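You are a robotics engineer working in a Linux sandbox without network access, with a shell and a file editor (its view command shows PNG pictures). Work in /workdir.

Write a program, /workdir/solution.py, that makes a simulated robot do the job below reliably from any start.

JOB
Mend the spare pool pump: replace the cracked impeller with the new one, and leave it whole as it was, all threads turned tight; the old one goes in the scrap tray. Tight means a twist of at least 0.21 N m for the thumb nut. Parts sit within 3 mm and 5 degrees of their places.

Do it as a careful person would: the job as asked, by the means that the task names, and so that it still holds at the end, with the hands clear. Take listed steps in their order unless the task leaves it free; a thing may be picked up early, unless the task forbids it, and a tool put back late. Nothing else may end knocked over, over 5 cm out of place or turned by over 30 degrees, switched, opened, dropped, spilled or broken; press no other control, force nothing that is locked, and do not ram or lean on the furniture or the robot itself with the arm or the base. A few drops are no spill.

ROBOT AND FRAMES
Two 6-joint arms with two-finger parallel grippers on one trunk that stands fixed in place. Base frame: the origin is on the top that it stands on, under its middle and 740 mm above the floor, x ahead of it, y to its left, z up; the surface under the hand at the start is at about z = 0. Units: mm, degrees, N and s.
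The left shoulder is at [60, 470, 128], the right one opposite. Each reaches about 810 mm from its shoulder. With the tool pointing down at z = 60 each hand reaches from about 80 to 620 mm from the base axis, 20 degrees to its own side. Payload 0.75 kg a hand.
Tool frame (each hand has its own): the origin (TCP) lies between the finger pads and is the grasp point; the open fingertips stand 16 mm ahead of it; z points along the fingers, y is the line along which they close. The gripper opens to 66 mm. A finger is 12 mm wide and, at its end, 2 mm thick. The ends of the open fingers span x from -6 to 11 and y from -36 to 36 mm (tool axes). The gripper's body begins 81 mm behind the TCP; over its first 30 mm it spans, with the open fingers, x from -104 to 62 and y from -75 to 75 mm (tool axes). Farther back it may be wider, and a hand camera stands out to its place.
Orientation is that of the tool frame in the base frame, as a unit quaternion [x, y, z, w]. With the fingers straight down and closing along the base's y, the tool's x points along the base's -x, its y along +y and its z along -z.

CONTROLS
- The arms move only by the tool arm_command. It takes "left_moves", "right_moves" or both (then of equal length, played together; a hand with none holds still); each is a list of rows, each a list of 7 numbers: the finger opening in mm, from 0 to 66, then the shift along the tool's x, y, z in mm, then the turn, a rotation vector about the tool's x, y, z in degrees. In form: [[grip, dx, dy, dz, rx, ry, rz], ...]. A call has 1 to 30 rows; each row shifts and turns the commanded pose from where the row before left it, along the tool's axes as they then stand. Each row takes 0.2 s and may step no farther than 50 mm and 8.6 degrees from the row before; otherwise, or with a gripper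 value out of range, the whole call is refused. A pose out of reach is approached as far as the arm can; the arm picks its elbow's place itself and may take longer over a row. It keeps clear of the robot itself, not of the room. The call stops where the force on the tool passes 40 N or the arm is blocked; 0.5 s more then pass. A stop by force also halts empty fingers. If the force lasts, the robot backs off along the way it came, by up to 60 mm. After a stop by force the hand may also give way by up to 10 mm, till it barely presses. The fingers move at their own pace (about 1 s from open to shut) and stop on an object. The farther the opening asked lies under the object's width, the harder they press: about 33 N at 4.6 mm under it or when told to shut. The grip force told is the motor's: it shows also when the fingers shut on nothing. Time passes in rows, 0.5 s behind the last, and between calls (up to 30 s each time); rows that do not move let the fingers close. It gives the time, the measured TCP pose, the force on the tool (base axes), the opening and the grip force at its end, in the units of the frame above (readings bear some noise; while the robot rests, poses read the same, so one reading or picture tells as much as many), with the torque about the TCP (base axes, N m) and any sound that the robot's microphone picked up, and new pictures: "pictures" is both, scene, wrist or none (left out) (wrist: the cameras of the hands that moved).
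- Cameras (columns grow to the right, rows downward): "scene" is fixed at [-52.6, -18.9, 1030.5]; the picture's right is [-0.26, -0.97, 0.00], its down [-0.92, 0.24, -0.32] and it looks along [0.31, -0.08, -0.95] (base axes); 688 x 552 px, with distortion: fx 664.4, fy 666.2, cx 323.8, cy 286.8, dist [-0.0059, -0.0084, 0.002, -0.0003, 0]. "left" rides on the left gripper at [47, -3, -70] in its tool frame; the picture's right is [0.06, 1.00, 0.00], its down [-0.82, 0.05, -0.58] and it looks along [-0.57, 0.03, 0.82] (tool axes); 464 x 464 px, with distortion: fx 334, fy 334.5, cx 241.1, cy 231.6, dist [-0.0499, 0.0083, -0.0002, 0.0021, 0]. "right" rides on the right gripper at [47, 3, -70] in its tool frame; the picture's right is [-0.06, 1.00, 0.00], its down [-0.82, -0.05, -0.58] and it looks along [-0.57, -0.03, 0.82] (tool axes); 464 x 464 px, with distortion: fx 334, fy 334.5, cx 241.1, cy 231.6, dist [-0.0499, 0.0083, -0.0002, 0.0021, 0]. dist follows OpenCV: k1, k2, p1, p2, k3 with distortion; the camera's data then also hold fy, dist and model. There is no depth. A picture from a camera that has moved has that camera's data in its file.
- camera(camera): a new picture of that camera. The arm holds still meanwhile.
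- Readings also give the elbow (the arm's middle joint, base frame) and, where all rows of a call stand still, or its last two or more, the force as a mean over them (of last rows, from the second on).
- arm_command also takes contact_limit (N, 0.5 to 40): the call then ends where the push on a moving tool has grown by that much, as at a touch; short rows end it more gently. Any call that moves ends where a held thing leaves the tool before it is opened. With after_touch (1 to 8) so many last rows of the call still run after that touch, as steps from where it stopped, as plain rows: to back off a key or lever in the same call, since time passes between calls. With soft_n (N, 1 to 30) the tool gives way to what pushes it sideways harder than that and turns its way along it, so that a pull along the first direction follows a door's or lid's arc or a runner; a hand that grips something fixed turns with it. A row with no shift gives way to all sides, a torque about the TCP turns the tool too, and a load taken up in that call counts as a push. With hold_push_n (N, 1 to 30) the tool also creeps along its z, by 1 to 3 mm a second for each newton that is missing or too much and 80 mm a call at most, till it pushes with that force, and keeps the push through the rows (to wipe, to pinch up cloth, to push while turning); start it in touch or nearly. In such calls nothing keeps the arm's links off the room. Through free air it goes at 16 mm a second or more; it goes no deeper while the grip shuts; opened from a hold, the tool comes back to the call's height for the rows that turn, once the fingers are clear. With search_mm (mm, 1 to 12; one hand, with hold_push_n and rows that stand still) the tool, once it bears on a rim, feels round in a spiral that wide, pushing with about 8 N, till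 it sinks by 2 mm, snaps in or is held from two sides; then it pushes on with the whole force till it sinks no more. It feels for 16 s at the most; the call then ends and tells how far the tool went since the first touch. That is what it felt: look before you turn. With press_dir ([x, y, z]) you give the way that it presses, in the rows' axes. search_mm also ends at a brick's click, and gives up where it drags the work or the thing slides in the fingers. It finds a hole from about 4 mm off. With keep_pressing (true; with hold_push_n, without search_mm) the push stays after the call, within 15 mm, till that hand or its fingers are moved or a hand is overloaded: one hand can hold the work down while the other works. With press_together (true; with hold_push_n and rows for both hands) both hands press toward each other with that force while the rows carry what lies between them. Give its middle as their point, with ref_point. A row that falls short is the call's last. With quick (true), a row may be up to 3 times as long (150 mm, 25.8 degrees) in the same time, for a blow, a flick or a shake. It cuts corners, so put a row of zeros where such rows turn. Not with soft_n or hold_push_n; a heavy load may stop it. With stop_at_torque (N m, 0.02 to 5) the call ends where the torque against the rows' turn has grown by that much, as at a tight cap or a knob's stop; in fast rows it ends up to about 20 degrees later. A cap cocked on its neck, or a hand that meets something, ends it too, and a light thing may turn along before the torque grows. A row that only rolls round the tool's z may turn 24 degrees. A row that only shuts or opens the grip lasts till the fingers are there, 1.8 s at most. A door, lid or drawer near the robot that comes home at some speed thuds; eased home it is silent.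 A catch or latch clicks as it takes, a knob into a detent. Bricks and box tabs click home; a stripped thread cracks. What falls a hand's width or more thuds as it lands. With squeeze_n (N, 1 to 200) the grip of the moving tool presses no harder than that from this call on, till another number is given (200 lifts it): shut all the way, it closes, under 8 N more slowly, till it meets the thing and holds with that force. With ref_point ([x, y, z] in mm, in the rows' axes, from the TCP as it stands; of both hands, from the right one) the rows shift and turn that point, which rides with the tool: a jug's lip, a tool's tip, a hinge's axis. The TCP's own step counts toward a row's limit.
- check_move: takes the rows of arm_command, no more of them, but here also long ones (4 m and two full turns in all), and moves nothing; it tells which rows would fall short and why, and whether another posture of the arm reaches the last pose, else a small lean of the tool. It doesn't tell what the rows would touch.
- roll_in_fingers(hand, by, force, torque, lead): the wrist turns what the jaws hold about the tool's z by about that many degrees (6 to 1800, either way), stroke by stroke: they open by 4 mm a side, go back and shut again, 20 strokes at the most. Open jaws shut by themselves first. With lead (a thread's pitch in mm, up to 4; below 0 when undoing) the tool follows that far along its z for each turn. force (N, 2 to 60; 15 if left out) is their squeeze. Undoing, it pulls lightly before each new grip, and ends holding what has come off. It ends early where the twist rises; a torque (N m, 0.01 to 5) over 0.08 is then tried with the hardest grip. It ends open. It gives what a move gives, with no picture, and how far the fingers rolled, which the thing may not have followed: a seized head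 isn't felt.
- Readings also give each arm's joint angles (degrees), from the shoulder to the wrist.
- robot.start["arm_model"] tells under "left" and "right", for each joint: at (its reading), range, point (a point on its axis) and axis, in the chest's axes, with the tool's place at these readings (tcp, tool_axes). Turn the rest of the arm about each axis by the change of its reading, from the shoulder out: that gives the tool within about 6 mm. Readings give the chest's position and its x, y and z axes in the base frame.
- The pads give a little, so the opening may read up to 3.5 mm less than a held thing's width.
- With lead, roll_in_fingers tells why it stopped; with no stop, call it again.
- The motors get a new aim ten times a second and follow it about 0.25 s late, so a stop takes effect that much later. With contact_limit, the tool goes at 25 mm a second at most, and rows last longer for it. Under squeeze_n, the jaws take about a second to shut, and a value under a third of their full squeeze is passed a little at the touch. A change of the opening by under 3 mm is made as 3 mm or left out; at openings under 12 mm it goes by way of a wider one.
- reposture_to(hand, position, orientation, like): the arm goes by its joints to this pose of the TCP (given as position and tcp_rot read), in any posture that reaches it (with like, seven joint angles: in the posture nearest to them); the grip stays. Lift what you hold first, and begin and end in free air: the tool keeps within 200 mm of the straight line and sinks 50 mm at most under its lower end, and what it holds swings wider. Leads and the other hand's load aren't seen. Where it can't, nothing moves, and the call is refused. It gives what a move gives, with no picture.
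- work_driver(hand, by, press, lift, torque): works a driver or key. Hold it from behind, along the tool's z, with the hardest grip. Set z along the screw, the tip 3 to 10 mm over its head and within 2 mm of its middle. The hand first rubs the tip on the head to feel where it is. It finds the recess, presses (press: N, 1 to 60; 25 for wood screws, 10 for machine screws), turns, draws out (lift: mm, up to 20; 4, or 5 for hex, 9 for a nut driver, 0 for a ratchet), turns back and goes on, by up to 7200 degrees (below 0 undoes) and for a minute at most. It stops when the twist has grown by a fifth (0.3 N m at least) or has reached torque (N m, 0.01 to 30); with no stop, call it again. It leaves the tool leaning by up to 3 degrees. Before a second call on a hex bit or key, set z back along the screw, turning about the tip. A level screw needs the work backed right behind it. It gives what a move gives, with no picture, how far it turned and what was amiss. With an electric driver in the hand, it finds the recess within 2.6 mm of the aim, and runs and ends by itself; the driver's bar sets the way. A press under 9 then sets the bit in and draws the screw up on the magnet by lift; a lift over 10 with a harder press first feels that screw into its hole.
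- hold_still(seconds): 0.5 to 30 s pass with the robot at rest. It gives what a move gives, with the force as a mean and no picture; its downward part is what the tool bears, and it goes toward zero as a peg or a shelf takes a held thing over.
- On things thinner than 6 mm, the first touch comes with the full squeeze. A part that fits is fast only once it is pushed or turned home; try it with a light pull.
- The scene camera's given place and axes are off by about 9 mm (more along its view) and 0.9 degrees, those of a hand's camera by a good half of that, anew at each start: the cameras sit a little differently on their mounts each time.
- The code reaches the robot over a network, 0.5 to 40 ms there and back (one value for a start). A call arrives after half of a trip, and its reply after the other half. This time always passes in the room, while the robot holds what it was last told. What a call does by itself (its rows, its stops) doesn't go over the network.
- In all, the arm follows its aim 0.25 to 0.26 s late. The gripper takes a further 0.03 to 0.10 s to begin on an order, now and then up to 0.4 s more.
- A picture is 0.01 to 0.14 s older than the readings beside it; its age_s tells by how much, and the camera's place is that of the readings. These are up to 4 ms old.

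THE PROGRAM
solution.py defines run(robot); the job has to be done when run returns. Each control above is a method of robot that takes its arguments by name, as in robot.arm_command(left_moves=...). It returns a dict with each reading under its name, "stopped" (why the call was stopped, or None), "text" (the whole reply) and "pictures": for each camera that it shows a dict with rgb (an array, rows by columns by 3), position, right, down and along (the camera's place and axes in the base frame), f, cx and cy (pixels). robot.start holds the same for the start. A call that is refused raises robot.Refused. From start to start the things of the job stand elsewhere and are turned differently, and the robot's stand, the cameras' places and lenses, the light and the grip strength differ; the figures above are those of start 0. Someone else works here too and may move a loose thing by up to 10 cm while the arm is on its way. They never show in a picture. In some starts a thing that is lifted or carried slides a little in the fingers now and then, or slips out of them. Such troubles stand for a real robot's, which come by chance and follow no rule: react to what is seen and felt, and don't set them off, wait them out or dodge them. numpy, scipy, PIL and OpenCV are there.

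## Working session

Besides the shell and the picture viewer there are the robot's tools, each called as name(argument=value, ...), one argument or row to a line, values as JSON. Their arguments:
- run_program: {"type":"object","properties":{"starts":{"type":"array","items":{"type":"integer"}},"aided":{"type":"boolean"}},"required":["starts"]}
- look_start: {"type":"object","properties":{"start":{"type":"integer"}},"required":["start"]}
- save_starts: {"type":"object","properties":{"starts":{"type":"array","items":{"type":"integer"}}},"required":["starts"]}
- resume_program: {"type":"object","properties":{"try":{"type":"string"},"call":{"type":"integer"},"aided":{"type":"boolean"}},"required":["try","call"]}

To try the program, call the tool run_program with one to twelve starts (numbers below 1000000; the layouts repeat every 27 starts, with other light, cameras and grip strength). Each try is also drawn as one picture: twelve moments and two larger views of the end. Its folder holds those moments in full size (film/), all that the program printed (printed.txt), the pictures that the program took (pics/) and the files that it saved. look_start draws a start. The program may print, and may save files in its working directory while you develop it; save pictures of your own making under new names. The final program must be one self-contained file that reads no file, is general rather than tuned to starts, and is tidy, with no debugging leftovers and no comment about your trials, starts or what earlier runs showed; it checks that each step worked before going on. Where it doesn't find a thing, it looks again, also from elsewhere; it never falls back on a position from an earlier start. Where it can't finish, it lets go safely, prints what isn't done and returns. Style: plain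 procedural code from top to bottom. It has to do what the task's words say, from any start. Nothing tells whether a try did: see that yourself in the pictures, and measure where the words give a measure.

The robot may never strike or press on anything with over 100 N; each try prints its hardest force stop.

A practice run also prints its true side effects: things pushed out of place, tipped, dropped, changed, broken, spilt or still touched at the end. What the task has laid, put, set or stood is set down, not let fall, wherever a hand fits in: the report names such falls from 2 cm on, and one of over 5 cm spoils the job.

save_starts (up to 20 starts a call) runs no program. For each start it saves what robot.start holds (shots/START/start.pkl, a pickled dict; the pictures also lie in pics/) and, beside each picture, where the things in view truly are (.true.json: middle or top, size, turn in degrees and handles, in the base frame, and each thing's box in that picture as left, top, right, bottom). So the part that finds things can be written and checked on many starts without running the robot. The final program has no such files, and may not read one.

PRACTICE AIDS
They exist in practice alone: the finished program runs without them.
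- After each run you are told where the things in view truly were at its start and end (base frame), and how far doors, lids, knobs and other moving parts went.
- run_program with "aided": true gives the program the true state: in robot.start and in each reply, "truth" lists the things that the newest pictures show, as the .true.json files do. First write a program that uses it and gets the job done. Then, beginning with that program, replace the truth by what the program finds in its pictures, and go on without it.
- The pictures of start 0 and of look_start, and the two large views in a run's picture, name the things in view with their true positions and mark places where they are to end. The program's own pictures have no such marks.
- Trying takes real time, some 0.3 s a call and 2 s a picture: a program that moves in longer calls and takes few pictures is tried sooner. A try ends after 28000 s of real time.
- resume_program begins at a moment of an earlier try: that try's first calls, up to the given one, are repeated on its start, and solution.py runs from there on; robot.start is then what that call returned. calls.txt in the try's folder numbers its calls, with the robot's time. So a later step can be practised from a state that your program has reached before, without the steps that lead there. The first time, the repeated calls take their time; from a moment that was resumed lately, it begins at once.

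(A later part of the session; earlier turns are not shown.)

run_program(
  starts=[3,7,9,10,11,12,13,14,17,18,19,20],
  aided=true,
)

```text
start 3: the program ran to its end; ended at 1758 s after 1095 calls; force stops 0; side effects: none; picture: runs/028_start3/film.png
truly, at the start (base frame, mm): new impeller middle [212.0, -18.0, 16.0], turned 155.0 degrees; pump diffuser middle [348.0, 106.0, 161.0], turned -90.0 degrees; pump housing middle [334.0, 106.0, 181.0], turned -90.0 degrees; thumb nut middle [303.0, 152.0, 202.0], turned -90.0 degrees; thumb nut middle [394.0, 152.0, 202.0], turned -90.0 degrees; thumb nut middle [303.0, 61.0, 202.0], turned -90.0 degrees; thumb nut middle [394.0, 61.0, 202.0], turned -90.0 degrees; spare scrap top [328.0, -244.0, 4.0], turned -90.0 degrees; scrap tray middle [328.0, -244.0, 15.0], turned -90.0 degrees; leaflet middle [549.0, -198.0, 133.0], turned -103.0 degrees
truly, at the end (base frame, mm): pump diffuser middle [348.0, 106.0, 161.0], turned -92.0 degrees; pump housing middle [334.0, 106.0, 181.0], turned -90.0 degrees; thumb nut middle [303.0, 152.0, 202.0], turned 24.0 degrees; thumb nut middle [303.0, 61.0, 202.0], turned 31.0 degrees; cracked impeller middle [321.0, -234.0, 20.0], turned -114.0 degrees; spare scrap top [328.0, -244.0, 4.0], turned -90.0 degrees; scrap tray middle [328.0, -244.0, 15.0], turned -90.0 degrees; leaflet middle [549.0, -198.0, 133.0], turned -103.0 degrees
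Mishap: the old impeller isn't in the tray.
Mishap: the housing isn't where it was.
The first nut is tight, at about 0.40 N m.
The third nut is tight, at about 0.41 N m.
The second nut is tight, at about 0.46 N m.
Mishap: the fourth nut doesn't go in.
The fourth nut is tight, at about 0.40 N m.
The pump is mended.

start 7: the program ran to its end; ended at 1567 s after 923 calls; force stops 0; side effects: none; picture: runs/028_start7/film.png
truly, at the start (base frame, mm): new impeller middle [268.0, -30.0, 16.0], turned -119.0 degrees; pump diffuser middle [348.0, 106.0, 161.0], turned -90.0 degrees; pump housing middle [334.0, 106.0, 181.0], turned -90.0 degrees; thumb nut middle [303.0, 152.0, 202.0], turned -90.0 degrees; thumb nut middle [394.0, 152.0, 202.0], turned -90.0 degrees; thumb nut middle [303.0, 61.0, 202.0], turned -90.0 degrees; thumb nut middle [394.0, 61.0, 202.0], turned -90.0 degrees; spare scrap top [328.0, -244.0, 4.0], turned -90.0 degrees; scrap tray middle [328.0, -244.0, 15.0], turned -90.0 degrees
truly, at the end (base frame, mm): pump housing middle [334.0, 107.0, 181.0], turned -90.0 degrees; thumb nut middle [303.0, 152.0, 202.0], turned -77.0 degrees; thumb nut middle [394.0, 152.0, 202.0], turned -14.0 degrees; thumb nut middle [303.0, 61.0, 202.0], turned -14.0 degrees; thumb nut middle [394.0, 61.0, 202.0], turned 14.0 degrees; cracked impeller middle [326.0, -244.0, 20.0], turned 171.0 degrees; spare scrap top [328.0, -244.0, 4.0], turned -90.0 degrees; scrap tray middle [328.0, -244.0, 15.0], turned -90.0 degrees
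The first nut is tight, at about 0.42 N m.
The third nut is tight, at about 0.47 N m.
The second nut is tight, at about 0.38 N m.
Mishap: the fourth nut isn't where it was.
The fourth nut is tight, at about 0.45 N m.
The pump is mended.

start 9: the program ran to its end; ended at 2054 s after 1128 calls; force stops 0; side effects: none; picture: runs/028_start9/film.png
truly, at the start (base frame, mm): new impeller middle [146.0, -81.0, 16.0], turned 54.0 degrees; pump housing middle [334.0, 35.0, 181.0], turned -90.0 degrees; thumb nut middle [303.0, 81.0, 202.0], turned -90.0 degrees; thumb nut middle [394.0, 81.0, 202.0], turned -90.0 degrees; thumb nut middle [303.0, -10.0, 202.0], turned -90.0 degrees; thumb nut middle [394.0, -10.0, 202.0], turned -90.0 degrees; spare scrap top [328.0, -315.0, 4.0], turned -90.0 degrees; scrap tray middle [328.0, -315.0, 15.0], turned -90.0 degrees; leaflet middle [540.0, -297.0, 133.0], turned -75.0 degrees
truly, at the end (base frame, mm): pump diffuser middle [348.0, 36.0, 161.0], turned -90.0 degrees; pump housing middle [334.0, 36.0, 181.0], turned -90.0 degrees; thumb nut middle [303.0, 81.0, 202.0], turned -48.0 degrees; thumb nut middle [394.0, 81.0, 202.0], turned 1.0 degrees; thumb nut middle [303.0, -10.0, 202.0], turned -11.0 degrees; thumb nut middle [394.0, -10.0, 202.0], turned -85.0 degrees; cracked impeller middle [328.0, -317.0, 20.0], turned -136.0 degrees; spare scrap top [328.0, -315.0, 4.0], turned -90.0 degrees; scrap tray middle [328.0, -315.0, 15.0], turned -90.0 degrees; leaflet middle [540.0, -297.0, 133.0], turned -75.0 degrees
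The first nut is tight, at about 0.40 N m.
The third nut is tight, at about 0.47 N m.
The second nut is tight, at about 0.41 N m.
The fourth nut is tight, at about 0.40 N m.
The pump is mended.

start 10: the program ran to its end; ended at 1622 s after 971 calls; force stops 0; side effects: none; picture: runs/028_start10/film.png
truly, at the start (base frame, mm): new impeller middle [203.0, 47.0, 16.0], turned 132.0 degrees; pump diffuser middle [348.0, 106.0, 161.0], turned -90.0 degrees; pump housing middle [334.0, 106.0, 181.0], turned -90.0 degrees; thumb nut middle [303.0, 152.0, 202.0], turned -90.0 degrees; thumb nut middle [394.0, 152.0, 202.0], turned -90.0 degrees; thumb nut middle [303.0, 61.0, 202.0], turned -90.0 degrees; thumb nut middle [394.0, 61.0, 202.0], turned -90.0 degrees; cracked impeller middle [348.0, 106.0, 158.0], turned -90.0 degrees; spare scrap top [328.0, -244.0, 4.0], turned -90.0 degrees; scrap tray middle [328.0, -244.0, 15.0], turned -90.0 degrees
truly, at the end (base frame, mm): new impeller middle [348.0, 106.0, 158.0], turned -150.0 degrees; pump diffuser middle [348.0, 107.0, 161.0], turned -90.0 degrees; pump housing middle [334.0, 107.0, 181.0], turned -90.0 degrees; thumb nut middle [303.0, 152.0, 202.0], turned 17.0 degrees; thumb nut middle [394.0, 152.0, 202.0], turned 4.0 degrees; thumb nut middle [303.0, 61.0, 202.0], turned 25.0 degrees; thumb nut middle [394.0, 61.0, 202.0], turned -4.0 degrees; cracked impeller middle [326.0, -246.0, 20.0], turned -158.0 degrees; spare scrap top [328.0, -244.0, 4.0], turned -90.0 degrees; scrap tray middle [328.0, -244.0, 15.0], turned -90.0 degrees
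Mishap: the housing doesn't go in.
The first nut is tight, at about 0.47 N m.
The third nut is tight, at about 0.39 N m.
The second nut is tight, at about 0.39 N m.
The fourth nut is tight, at about 0.38 N m.
The pump is mended.

start 11: the program ran to its end; ended at 1524 s after 895 calls; force stops 0; side effects: none; picture: runs/028_start11/film.png
truly, at the start (base frame, mm): new impeller middle [192.0, -68.0, 16.0], turned 140.0 degrees; pump housing middle [334.0, 106.0, 181.0], turned -90.0 degrees; thumb nut middle [303.0, 152.0, 202.0], turned -90.0 degrees; thumb nut middle [394.0, 152.0, 202.0], turned -90.0 degrees; thumb nut middle [303.0, 61.0, 202.0], turned -90.0 degrees; thumb nut middle [394.0, 61.0, 202.0], turned -90.0 degrees; spare scrap top [328.0, -244.0, 4.0], turned -90.0 degrees; scrap tray middle [328.0, -244.0, 15.0], turned -90.0 degrees; leaflet middle [525.0, -217.0, 133.0], turned -77.0 degrees
truly, at the end (base frame, mm): pump diffuser middle [348.0, 106.0, 161.0], turned -92.0 degrees; pump housing middle [334.0, 106.0, 181.0], turned -91.0 degrees; thumb nut middle [303.0, 152.0, 202.0], turned 20.0 degrees; thumb nut middle [394.0, 152.0, 202.0], turned -15.0 degrees; thumb nut middle [303.0, 61.0, 202.0], turned 6.0 degrees; thumb nut middle [394.0, 61.0, 202.0], turned 13.0 degrees; cracked impeller middle [326.0, -246.0, 20.0], turned -140.0 degrees; spare scrap top [328.0, -244.0, 4.0], turned -90.0 degrees; scrap tray middle [328.0, -244.0, 15.0], turned -90.0 degrees; leaflet middle [525.0, -217.0, 133.0], turned -77.0 degrees
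The first nut is tight, at about 0.43 N m.
The third nut is tight, at about 0.43 N m.
The second nut is tight, at about 0.36 N m.
The fourth nut is tight, at about 0.45 N m.
The pump is mended.

start 12: the program ran to its end; ended at 1765 s after 974 calls; force stops 0; side effects: none; picture: runs/028_start12/film.png
truly, at the start (base frame, mm): new impeller middle [213.0, -21.0, 16.0], turned 158.0 degrees; pump diffuser middle [383.0, 71.0, 161.0], turned -90.0 degrees; pump housing middle [370.0, 71.0, 181.0], turned -90.0 degrees; thumb nut middle [338.0, 116.0, 202.0], turned -90.0 degrees; thumb nut middle [429.0, 116.0, 202.0], turned -90.0 degrees; thumb nut middle [338.0, 25.0, 202.0], turned -90.0 degrees; thumb nut middle [429.0, 25.0, 202.0], turned -90.0 degrees; spare scrap top [363.0, -279.0, 4.0], turned -90.0 degrees; scrap tray middle [363.0, -279.0, 15.0], turned -90.0 degrees; leaflet middle [583.0, -225.0, 133.0], turned -88.0 degrees
truly, at the end (base frame, mm): pump diffuser middle [383.0, 70.0, 161.0], turned -91.0 degrees; pump housing middle [369.0, 71.0, 181.0], turned -90.0 degrees; thumb nut middle [338.0, 116.0, 202.0], turned -21.0 degrees; thumb nut middle [429.0, 116.0, 202.0], turned 12.0 degrees; thumb nut middle [338.0, 25.0, 202.0], turned 11.0 degrees; thumb nut middle [429.0, 25.0, 202.0], turned -47.0 degrees; cracked impeller middle [363.0, -279.0, 20.0], turned -123.0 degrees; spare scrap top [363.0, -279.0, 4.0], turned -90.0 degrees; scrap tray middle [363.0, -279.0, 15.0], turned -90.0 degrees; leaflet middle [583.0, -225.0, 133.0], turned -88.0 degrees
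The first nut is tight, at about 0.43 N m.
The third nut is tight, at about 0.42 N m.
The second nut is tight, at about 0.38 N m.
The fourth nut is tight, at about 0.39 N m.
The pump is mended.

start 13: the program ran to its end; ended at 1558 s after 884 calls; force stops 0; side effects: none; picture: runs/028_start13/film.png
truly, at the start (base frame, mm): new impeller middle [266.0, -64.0, 16.0], turned -144.0 degrees; pump diffuser middle [348.0, 106.0, 161.0], turned -90.0 degrees; pump housing middle [334.0, 106.0, 181.0], turned -90.0 degrees; thumb nut middle [303.0, 152.0, 202.0], turned -90.0 degrees; thumb nut middle [394.0, 152.0, 202.0], turned -90.0 degrees; thumb nut middle [303.0, 61.0, 202.0], turned -90.0 degrees; thumb nut middle [394.0, 61.0, 202.0], turned -90.0 degrees; cracked impeller middle [348.0, 106.0, 158.0], turned -90.0 degrees; spare scrap top [328.0, -244.0, 4.0], turned -90.0 degrees; scrap tray middle [328.0, -244.0, 15.0], turned -90.0 degrees
truly, at the end (base frame, mm): new impeller middle [348.0, 106.0, 158.0], turned -90.0 degrees; pump diffuser middle [348.0, 106.0, 161.0], turned -91.0 degrees; pump housing middle [334.0, 107.0, 181.0], turned -90.0 degrees; thumb nut middle [303.0, 152.0, 202.0], turned 15.0 degrees; thumb nut middle [394.0, 152.0, 202.0], turned 6.0 degrees; thumb nut middle [303.0, 61.0, 202.0], turned -8.0 degrees; thumb nut middle [394.0, 61.0, 202.0], turned 36.0 degrees; cracked impeller middle [326.0, -251.0, 20.0], turned 146.0 degrees; spare scrap top [328.0, -244.0, 4.0], turned -90.0 degrees; scrap tray middle [328.0, -244.0, 15.0], turned -90.0 degrees
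Mishap: the left hand was stopped on its way.
The first nut is tight, at about 0.39 N m.
The third nut is tight, at about 0.42 N m.
The second nut is tight, at about 0.41 N m.
The fourth nut is tight, at about 0.43 N m.
The pump is mended.

start 14: the program ran to its end; ended at 1381 s after 859 calls; force stops 0; side effects: none; picture: runs/028_start14/film.png
truly, at the start (base frame, mm): new impeller middle [134.0, -35.0, 16.0], turned 39.0 degrees; pump diffuser middle [277.0, 106.0, 161.0], turned -90.0 degrees; pump housing middle [264.0, 106.0, 181.0], turned -90.0 degrees; thumb nut middle [232.0, 152.0, 202.0], turned -90.0 degrees; thumb nut middle [323.0, 152.0, 202.0], turned -90.0 degrees; thumb nut middle [232.0, 61.0, 202.0], turned -90.0 degrees; thumb nut middle [323.0, 61.0, 202.0], turned -90.0 degrees; cracked impeller middle [277.0, 106.0, 158.0], turned -90.0 degrees; spare scrap top [257.0, -244.0, 4.0], turned -90.0 degrees; scrap tray middle [257.0, -244.0, 15.0], turned -90.0 degrees; leaflet middle [474.0, -154.0, 133.0], turned -102.0 degrees
truly, at the end (base frame, mm): new impeller middle [277.0, 106.0, 158.0], turned 30.0 degrees; pump diffuser middle [277.0, 107.0, 161.0], turned -90.0 degrees; pump housing middle [263.0, 106.0, 181.0], turned -90.0 degrees; thumb nut middle [232.0, 152.0, 202.0], turned 39.0 degrees; thumb nut middle [323.0, 152.0, 202.0], turned -23.0 degrees; thumb nut middle [232.0, 61.0, 202.0], turned 6.0 degrees; thumb nut middle [323.0, 61.0, 202.0], turned -3.0 degrees; cracked impeller middle [259.0, -247.0, 20.0], turned 97.0 degrees; spare scrap top [257.0, -244.0, 4.0], turned -90.0 degrees; scrap tray middle [257.0, -244.0, 15.0], turned -90.0 degrees; leaflet middle [474.0, -154.0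, 133.0], turned -102.0 degrees
Mishap: the diffuser has slipped out.
The first nut is tight, at about 0.40 N m.
The third nut is tight, at about 0.42 N m.
The second nut is tight, at about 0.40 N m.
The fourth nut is tight, at about 0.41 N m.
The pump is mended.

start 17: the program ran to its end; ended at 1577 s after 956 calls; force stops 0; side effects: none; picture: runs/028_start17/film.png
truly, at the start (base frame, mm): new impeller middle [186.0, -24.0, 16.0], turned 127.0 degrees; pump diffuser middle [348.0, 106.0, 161.0], turned -90.0 degrees; pump housing middle [334.0, 106.0, 181.0], turned -90.0 degrees; thumb nut middle [303.0, 152.0, 202.0], turned -90.0 degrees; thumb nut middle [394.0, 152.0, 202.0], turned -90.0 degrees; thumb nut middle [303.0, 61.0, 202.0], turned -90.0 degrees; thumb nut middle [394.0, 61.0, 202.0], turned -90.0 degrees; spare scrap top [328.0, -244.0, 4.0], turned -90.0 degrees; scrap tray middle [328.0, -244.0, 15.0], turned -90.0 degrees
truly, at the end (base frame, mm): pump diffuser middle [348.0, 106.0, 161.0], turned -91.0 degrees; pump housing middle [335.0, 107.0, 181.0], turned -90.0 degrees; thumb nut middle [303.0, 152.0, 202.0], turned -23.0 degrees; thumb nut middle [394.0, 152.0, 202.0], turned -18.0 degrees; thumb nut middle [303.0, 61.0, 202.0], turned 27.0 degrees; thumb nut middle [394.0, 61.0, 202.0], turned 3.0 degrees; cracked impeller middle [330.0, -242.0, 20.0], turned -165.0 degrees; spare scrap top [328.0, -244.0, 4.0], turned -90.0 degrees; scrap tray middle [328.0, -244.0, 15.0], turned -90.0 degrees; leaflet middle [582.0, -205.0, 133.0], turned -92.0 degrees
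The first nut is tight, at about 0.38 N m.
The third nut is tight, at about 0.44 N m.
The second nut is tight, at about 0.42 N m.
The fourth nut is tight, at about 0.41 N m.
The pump is mended.

start 18: the program ran to its end; ended at 1506 s after 863 calls; force stops 0; side effects: none; picture: runs/028_start18/film.png
truly, at the start (base frame, mm): new impeller middle [252.0, -17.0, 16.0], turned -40.0 degrees; pump diffuser middle [348.0, 106.0, 161.0], turned -90.0 degrees; pump housing middle [334.0, 106.0, 181.0], turned -90.0 degrees; thumb nut middle [303.0, 152.0, 202.0], turned -90.0 degrees; thumb nut middle [394.0, 152.0, 202.0], turned -90.0 degrees; thumb nut middle [303.0, 61.0, 202.0], turned -90.0 degrees; thumb nut middle [394.0, 61.0, 202.0], turned -90.0 degrees; spare scrap top [328.0, -244.0, 4.0], turned -90.0 degrees; scrap tray middle [328.0, -244.0, 15.0], turned -90.0 degrees
truly, at the end (base frame, mm): pump diffuser middle [347.0, 106.0, 161.0], turned -91.0 degrees; pump housing middle [334.0, 106.0, 181.0], turned -91.0 degrees; thumb nut middle [303.0, 152.0, 202.0], turned 17.0 degrees; thumb nut middle [394.0, 152.0, 202.0], turned -3.0 degrees; thumb nut middle [303.0, 61.0, 202.0], turned 6.0 degrees; thumb nut middle [394.0, 61.0, 202.0], turned 9.0 degrees; cracked impeller middle [328.0, -245.0, 20.0], turned 177.0 degrees; spare scrap top [328.0, -244.0, 4.0], turned -90.0 degrees; scrap tray middle [328.0, -244.0, 15.0], turned -90.0 degrees
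The first nut is tight, at about 0.43 N m.
The third nut is tight, at about 0.46 N m.
The second nut is tight, at about 0.38 N m.
The fourth nut is tight, at about 0.40 N m.
The pump is mended.

start 19: the program ran to its end; ended at 1474 s after 831 calls; force stops 0; side effects: none; picture: runs/028_start19/film.png
truly, at the start (base frame, mm): new impeller middle [261.0, -7.0, 16.0], turned 4.0 degrees; pump diffuser middle [348.0, 106.0, 161.0], turned -90.0 degrees; pump housing middle [334.0, 106.0, 181.0], turned -90.0 degrees; thumb nut middle [303.0, 152.0, 202.0], turned -90.0 degrees; thumb nut middle [394.0, 152.0, 202.0], turned -90.0 degrees; thumb nut middle [303.0, 61.0, 202.0], turned -90.0 degrees; thumb nut middle [394.0, 61.0, 202.0], turned -90.0 degrees; cracked impeller middle [348.0, 106.0, 158.0], turned -90.0 degrees; spare scrap top [328.0, -244.0, 4.0], turned -90.0 degrees; scrap tray middle [328.0, -244.0, 15.0], turned -90.0 degrees; leaflet middle [556.0, -206.0, 133.0], turned -102.0 degrees
truly, at the end (base frame, mm): pump diffuser middle [349.0, 105.0, 161.0], turned -90.0 degrees; pump housing middle [335.0, 106.0, 181.0], turned -90.0 degrees; thumb nut middle [303.0, 152.0, 202.0], turned 21.0 degrees; thumb nut middle [394.0, 152.0, 202.0], turned 7.0 degrees; thumb nut middle [303.0, 61.0, 202.0], turned 3.0 degrees; thumb nut middle [394.0, 61.0, 202.0], turned -47.0 degrees; cracked impeller middle [331.0, -249.0, 20.0], turned -156.0 degrees; spare scrap top [328.0, -244.0, 4.0], turned -90.0 degrees; scrap tray middle [328.0, -244.0, 15.0], turned -90.0 degrees; leaflet middle [556.0, -206.0, 133.0], turned -102.0 degrees
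The first nut is tight, at about 0.50 N m.
The third nut is tight, at about 0.40 N m.
The second nut is tight, at about 0.43 N m.
The fourth nut is tight, at about 0.45 N m.
The pump is mended.

start 20: the program ran to its end; ended at 1626 s after 984 calls; force stops 0; side effects: none; picture: runs/028_start20/film.png
truly, at the start (base frame, mm): new impeller middle [234.0, -92.0, 16.0], turned -32.0 degrees; pump diffuser middle [348.0, 35.0, 161.0], turned -90.0 degrees; pump housing middle [334.0, 35.0, 181.0], turned -90.0 degrees; thumb nut middle [303.0, 81.0, 202.0], turned -90.0 degrees; thumb nut middle [394.0, 81.0, 202.0], turned -90.0 degrees; thumb nut middle [303.0, -10.0, 202.0], turned -90.0 degrees; thumb nut middle [394.0, -10.0, 202.0], turned -90.0 degrees; cracked impeller middle [348.0, 35.0, 158.0], turned -90.0 degrees; spare scrap top [328.0, -315.0, 4.0], turned -90.0 degrees; scrap tray middle [328.0, -315.0, 15.0], turned -90.0 degrees
truly, at the end (base frame, mm): new impeller middle [348.0, 36.0, 158.0], turned 29.0 degrees; pump diffuser middle [347.0, 36.0, 161.0], turned -90.0 degrees; pump housing middle [335.0, 36.0, 181.0], turned -90.0 degrees; thumb nut middle [303.0, 81.0, 202.0], turned -9.0 degrees; thumb nut middle [394.0, 81.0, 202.0], turned 0.0 degrees; thumb nut middle [303.0, -10.0, 202.0], turned 28.0 degrees; thumb nut middle [394.0, -10.0, 202.0], turned -95.0 degrees; cracked impeller middle [329.0, -314.0, 20.0], turned -122.0 degrees; spare scrap top [328.0, -315.0, 4.0], turned -90.0 degrees; scrap tray middle [328.0, -315.0, 15.0], turned -90.0 degrees; leaflet middle [600.0, -273.0, 133.0], turned -92.0 degrees
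The first nut is tight, at about 0.41 N m.
The third nut is tight, at about 0.40 N m.
The second nut is tight, at about 0.44 N m.
The fourth nut is tight, at about 0.42 N m.
The pump is mended.
```

```bash
cd /workdir/runs; for s in 3 7 10 13 14; do echo "== $s"; grep -vE "settle|  lower|  down|  tight|  regrip|CHECKP" 028_start$s/notes.txt | grep -B7 -A3 "TROUBLE"  | cut -c1-215; done; grep -hE "TEXT" 028_*/notes.txt | cut -c1-200
```

```text
== 3
[363 735s] closed old impeller 20.70 [-0.5   0.9  -0.29] 33.10
[364 736s] lifted 20.70 [-1.01 -0.33 -1.14] [0.1, -1.1, -5.5]
[365 737s] hold old impeller q 0.87 [ 3.87 -0.68  6.96] d [ 0.45 -0.87 -0.05] [ 0.45  0.19 -0.21] at [119.15 -82.96  11.13] -7.69 TRUE [119.0, -84.0] z[11.0, 43.0] yaw -98.0 tilt 1
[367 743s] hold old impeller q 0.85 [ 3.5  -0.52  6.74] d [-0.39  0.2  -0.21] [-0.08 -0.05 -0.12] at [ 333.34 -242.06   42.6 ] -33.52 TRUE [332.0, -244.0] z[41.0, 72.0] yaw -124.0 tilt 0
[385 761s] sight old impeller score 0.71 q 0.88 [ 322.6  -231.62    4.95] -23.88 [0.06 0.05] moved [-6.17  3.3  -0.27] TRUE [321.0, -234.0] z[4.0, 35.0] yaw -114.0 tilt 0
[387 768s] sight scrap tray score 0.79 q 0.79 [ 331.29 -241.88   -6.46] 0.08 [ 0. -0.] moved [ 0.14 -2.82 -0.58] TRUE [328.0, -244.0] z[0.0, 30.0] yaw -90.0 tilt 0
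[387 768s] in tray? [-8.67 10.28 11.41]
[387 768s] TROUBLE scrap old impeller the old impeller isn't in the tray
[389 770s] sight scrap tray score 0.78 q 0.92 [ 328.8  -241.95    2.37] 0.06 [ 0. -0.] moved [-2.49 -0.06  8.83] TRUE [328.0, -244.0] z[0.0, 30.0] yaw -90.0 tilt 0
[389 770s] in tray? [-6.19 10.33  2.58]
[389 770s] PICK left new impeller 0.28
--
[444 847s] probe diffuser 0 foot 142.74 [-0.01  0.34  7.01] TRUE [349.0, 106.0] z[141.0, 190.0] yaw -90.0 tilt 1
[452 854s] probe diffuser 1 foot 144.06 [ 0.6  -0.8   5.92] TRUE [350.0, 106.0] z[143.0, 191.0] yaw -88.0 tilt 1
[462 864s] probe diffuser 2 foot 138.93 [-0.01  0.21  6.28] TRUE [349.0, 107.0] z[138.0, 185.0] yaw -92.0 tilt 1
[466 868s] sight diffuser score 0.62 q 0.91 [347.08 109.01 138.28] -1.58 [ 0.06 -0.08] moved [ 0.34 -0.68 -5.34] TRUE [348.0, 106.0] z[138.0, 184.0] yaw -92.0 tilt 0
[466 868s] FITTED diffuser True [0.31 0.04 0.17] -1.85 [ 0.06 -0.08]
[466 868s] PICK left housing 0.00
[468 873s] sight housing score 0.08 q 0.22 [153.6  182.51   0.42] 5.07 [ 0.93 -0.39] moved [2.65 2.17 0.76] TRUE [161.0, 112.0] z[0.0, 86.0] yaw -110.0 tilt 0
[468 873s] TROUBLE put_in housing the housing isn't where it was
[471 881s] sight housing score 0.73 q 0.89 [173.58 108.94  -1.97] -20.14 [-0. -0.] moved [ 22.64 -71.4   -1.63] TRUE [161.0, 112.0] z[0.0, 86.0] yaw -110.0 tilt 0
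[471 881s] pipe [0.23 0.84 0.69 0.6 ]
[471 881s] PICK left housing 2.48
--
[937 1557s] hold fourth nut q 0.94 [-0.02 -0.22  7.08] d [-0.07 -0.13  0.95] [0.07 0.77 0.  ] at [299.25  66.59 209.89] 154.48 TRUE [301.0, 64.0] z[209.0, 229.0] yaw 44.0 tilt 2
[942 1562s] probe fourth nut 12 foot 203.64 [-0.48 -0.09  7.31] TRUE [300.0, 60.0] z[203.0, 222.0] yaw 44.0 tilt 1
[949 1568s] probe fourth nut 13 foot 202.54 [0.11 0.52 5.69] TRUE [301.0, 59.0] z[202.0, 222.0] yaw 45.0 tilt 1
[954 1573s] probe fourth nut 14 foot 203.50 [0.01 0.03 7.23] TRUE [303.0, 58.0] z[203.0, 223.0] yaw 45.0 tilt 1
[960 1579s] probe fourth nut 15 foot 203.42 [0.81 0.22 7.39] TRUE [304.0, 58.0] z[203.0, 223.0] yaw 45.0 tilt 1
[962 1581s] hold fourth nut q 0.96 [ 0.09 -0.11  6.75] d [ 0.15  0.08 -0.33] [ 0.09  0.12 -0.  ] at [302.92  62.22 205.72] 154.50 TRUE [304.0, 59.0] z[205.0, 224.0] yaw 45.0 tilt 0
[968 1586s] probe fourth nut 16 foot 203.68 [-0.19 -0.19  4.75] TRUE [305.0, 59.0] z[203.0, 222.0] yaw 45.0 tilt 0
[969 1588s] TROUBLE screw_on fourth nut the fourth nut doesn't go in
[969 1588s] parking fourth nut 1.28 [470. 250.   0.]
[971 1594s] hold fourth nut q 0.92 [-0.08  0.48  9.89] d [0.37 0.59 3.13] [ 0.02  2.09 -0.  ] at [471.84 250.18  38.67] 60.75 TRUE [474.0, 246.0] z[37.0, 58.0] yaw -49.0 tilt 2
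[988 1610s] sight fourth nut score 0.83 q 0.91 [469.83 249.27   0.55] 60.60 [0. 0.] moved [ 0.32 -0.32 -0.33] TRUE [472.0, 245.0] z[0.0, 19.0] yaw -49.0 tilt 0
== 7
[724 1282s] sight second nut score 0.89 q 0.88 [390.34 145.01 196.86] -165.40 [ 0. -0.] moved [ 0.21 -0.18 -0.35] TRUE [394.0, 152.0] z[197.0, 216.0] yaw 63.0 tilt 0
[728 1286s] around second nut q 0.92 [-0.03  0.23  0.48] [ 0.2   0.26 -0.  ]
[729 1287s] RUN DOWN second nut [ 0.29 -0.19  5.19]
[734 1291s] idle [0.11 0.11 0.1  0.08 0.1 ]
[784 1366s] sight second nut score 0.87 q 0.94 [390.6  145.37 191.69] -165.40 [ 0. -0.] moved [ 0.29  0.14 -5.65] TRUE [394.0, 152.0] z[192.0, 211.0] yaw -14.0 tilt 0
[784 1366s] PICK left fourth nut 0.17
[786 1370s] sight fourth nut score 0.04 q 0.06 [281.36 303.81   0.83] 46.02 [-0.  0.] moved [ 0.48 13.25  0.14] TRUE [351.0, 247.0] z[0.0, 19.0] yaw -69.0 tilt 0
[786 1370s] TROUBLE screw_on fourth nut the fourth nut isn't where it was
[789 1380s] sight fourth nut score 0.89 q 0.88 [349.84 241.09  -0.21] 46.02 [ 0. -0.] moved [ 68.97 -49.47  -0.91] TRUE [351.0, 247.0] z[0.0, 19.0] yaw -69.0 tilt 0
[789 1380s] PICK left fourth nut 12.53
[792 1389s] sight fourth nut score 0.89 q 0.92 [348.78 241.33   0.27] 46.02 [0. 0.] moved [-1.06  0.24  0.48] TRUE [351.0, 247.0] z[0.0, 19.0] yaw -69.0 tilt 0
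== 10
[498 905s] probe housing 1 foot 203.27 [ 0.24 -1.1   7.21] TRUE [335.0, 106.0] z[202.0, 290.0] yaw -94.0 tilt 1
[507 914s] probe housing 2 foot 203.30 [-0.47 -0.5   6.8 ] TRUE [334.0, 108.0] z[203.0, 290.0] yaw -97.0 tilt 0
[515 921s] probe housing 3 foot 203.39 [0.06 0.6  4.82] TRUE [331.0, 110.0] z[203.0, 290.0] yaw -96.0 tilt 1
[517 923s] hold housing q 0.75 [ 2.71 -0.29  8.33] d [ 1.24  0.06 -0.36] [-0.58  1.1  -0.  ] at [338.14 106.54 206.65] -0.28 TRUE [332.0, 110.0] z[205.0, 294.0] yaw -96.0 tilt 1
[523 928s] probe housing 4 foot 204.88 [-0.84  0.89  5.84] TRUE [333.0, 109.0] z[202.0, 293.0] yaw -95.0 tilt 1
[529 934s] probe housing 5 foot 203.64 [ 0.57 -0.7   4.5 ] TRUE [335.0, 106.0] z[203.0, 290.0] yaw -97.0 tilt 0
[538 942s] probe housing 6 foot 203.95 [-0.76 -0.1   6.85] TRUE [334.0, 107.0] z[203.0, 291.0] yaw -96.0 tilt 1
[539 943s] TROUBLE put_in housing the housing doesn't go in
[539 943s] parking housing 0.97 [410. 300.   0.]
[541 947s] hold housing q 0.68 [2.67 0.17 8.44] d [1.23 0.27 0.08] [ 0.16  1.05 -0.  ] at [410.35 300.65  39.95] 26.22 TRUE [405.0, 298.0] z[40.0, 127.0] yaw -70.0 tilt 0
[558 964s] sight housing score 0.60 q 0.87 [409.97 301.06  -0.05] 19.72 [ 0.41 -0.1 ] moved [ 0.6   0.83 -2.23] TRUE [405.0, 299.0] z[0.0, 86.0] yaw -70.0 tilt 0
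== 13
[451 856s] PICK left housing 0.83
[453 861s] sight housing score 0.54 q 0.77 [147.97 169.73  -0.78] -22.42 [-0.1  -0.53] moved [ 0.08  0.14 -0.15] TRUE [135.0, 177.0] z[0.0, 86.0] yaw -112.0 tilt 0
[457 866s] around housing q 0.83 [ 0.05 -0.3   0.41] [-0.22 -0.11 -0.  ]
[459 868s] closed housing 46.70 [-0.2  0.2  0.1] 33.00
[460 870s] lifted 46.70 [-0.93  2.32 -1.97] [-0.8, 0.0, -8.2]
[461 870s] hold housing q 0.78 [ 3.82 -0.29  8.56] d [1.02 0.37 1.49] [-0.54  0.58  0.05] at [147.48 172.18   8.2 ] -22.49 TRUE [135.0, 179.0] z[8.0, 95.0] yaw -112.0 tilt 0
[462 872s] STOPPED arm_command stopped in row 5 (left hand): the held thing left the tool; the commanded pose is now the measured one
[462 872s] TROUBLE put_in housing the left hand was stopped on its way
[466 881s] sight housing score 0.73 q 0.74 [147.41 151.05  -2.59] -27.14 [-0. -0.] moved [  0.53 -19.34  -2.59] TRUE [135.0, 160.0] z[0.0, 86.0] yaw -117.0 tilt 0
[466 881s] pipe [0.19 0.75 0.61 0.71]
[466 881s] PICK left housing 0.86
== 14
[267 537s] sight housing score 0.55 q 0.84 [110.   231.42  -0.14] -18.75 [-0.26 -0.46] moved [ 1.29 -0.61 -0.04] TRUE [96.0, 233.0] z[0.0, 86.0] yaw -109.0 tilt 0
[267 537s] PICK left diffuser 0.00
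[269 541s] sight diffuser score 0.61 q 0.91 [278.28 109.33 138.33] 0.47 [-0.09 -0.17] moved [0.   0.38 0.33] TRUE [277.0, 106.0] z[138.0, 184.0] yaw -90.0 tilt 0
[273 546s] around diffuser q 0.91 [ 0.07  0.02 -0.33] [0.09 0.08 0.07]
[275 549s] closed diffuser 39.00 [-0.01  0.11  0.09] 32.60
[276 551s] STOPPED arm_command stopped in row 8 (left hand): the held thing left the tool; the commanded pose is now the measured one
[276 551s] lifted 0.00 [0. 0. 0.] [0.9, -1.3, 0.0]
[277 552s] TROUBLE take_off diffuser the diffuser has slipped out
[281 556s] sight diffuser score 0.58 q 0.93 [278.32 109.32 138.22] -0.46 [-0.06 -0.18] moved [-0.03 -0.03  0.22] TRUE [277.0, 106.0] z[138.0, 184.0] yaw -91.0 tilt 0
[281 556s] PICK left diffuser 0.00
[283 559s] sight diffuser score 0.64 q 0.91 [278.35 109.25 138.18] -0.44 [-0.15 -0.21] moved [ 0.03 -0.07 -0.04] TRUE [277.0, 106.0] z[138.0, 184.0] yaw -91.0 tilt 0
[68 122s] TEXT arm_command right hand out of reach, approached as far as the arm can: row 5 (row 5: the arm would meet the robot's body; short by 14.0 mm and 1.0 degrees)
```

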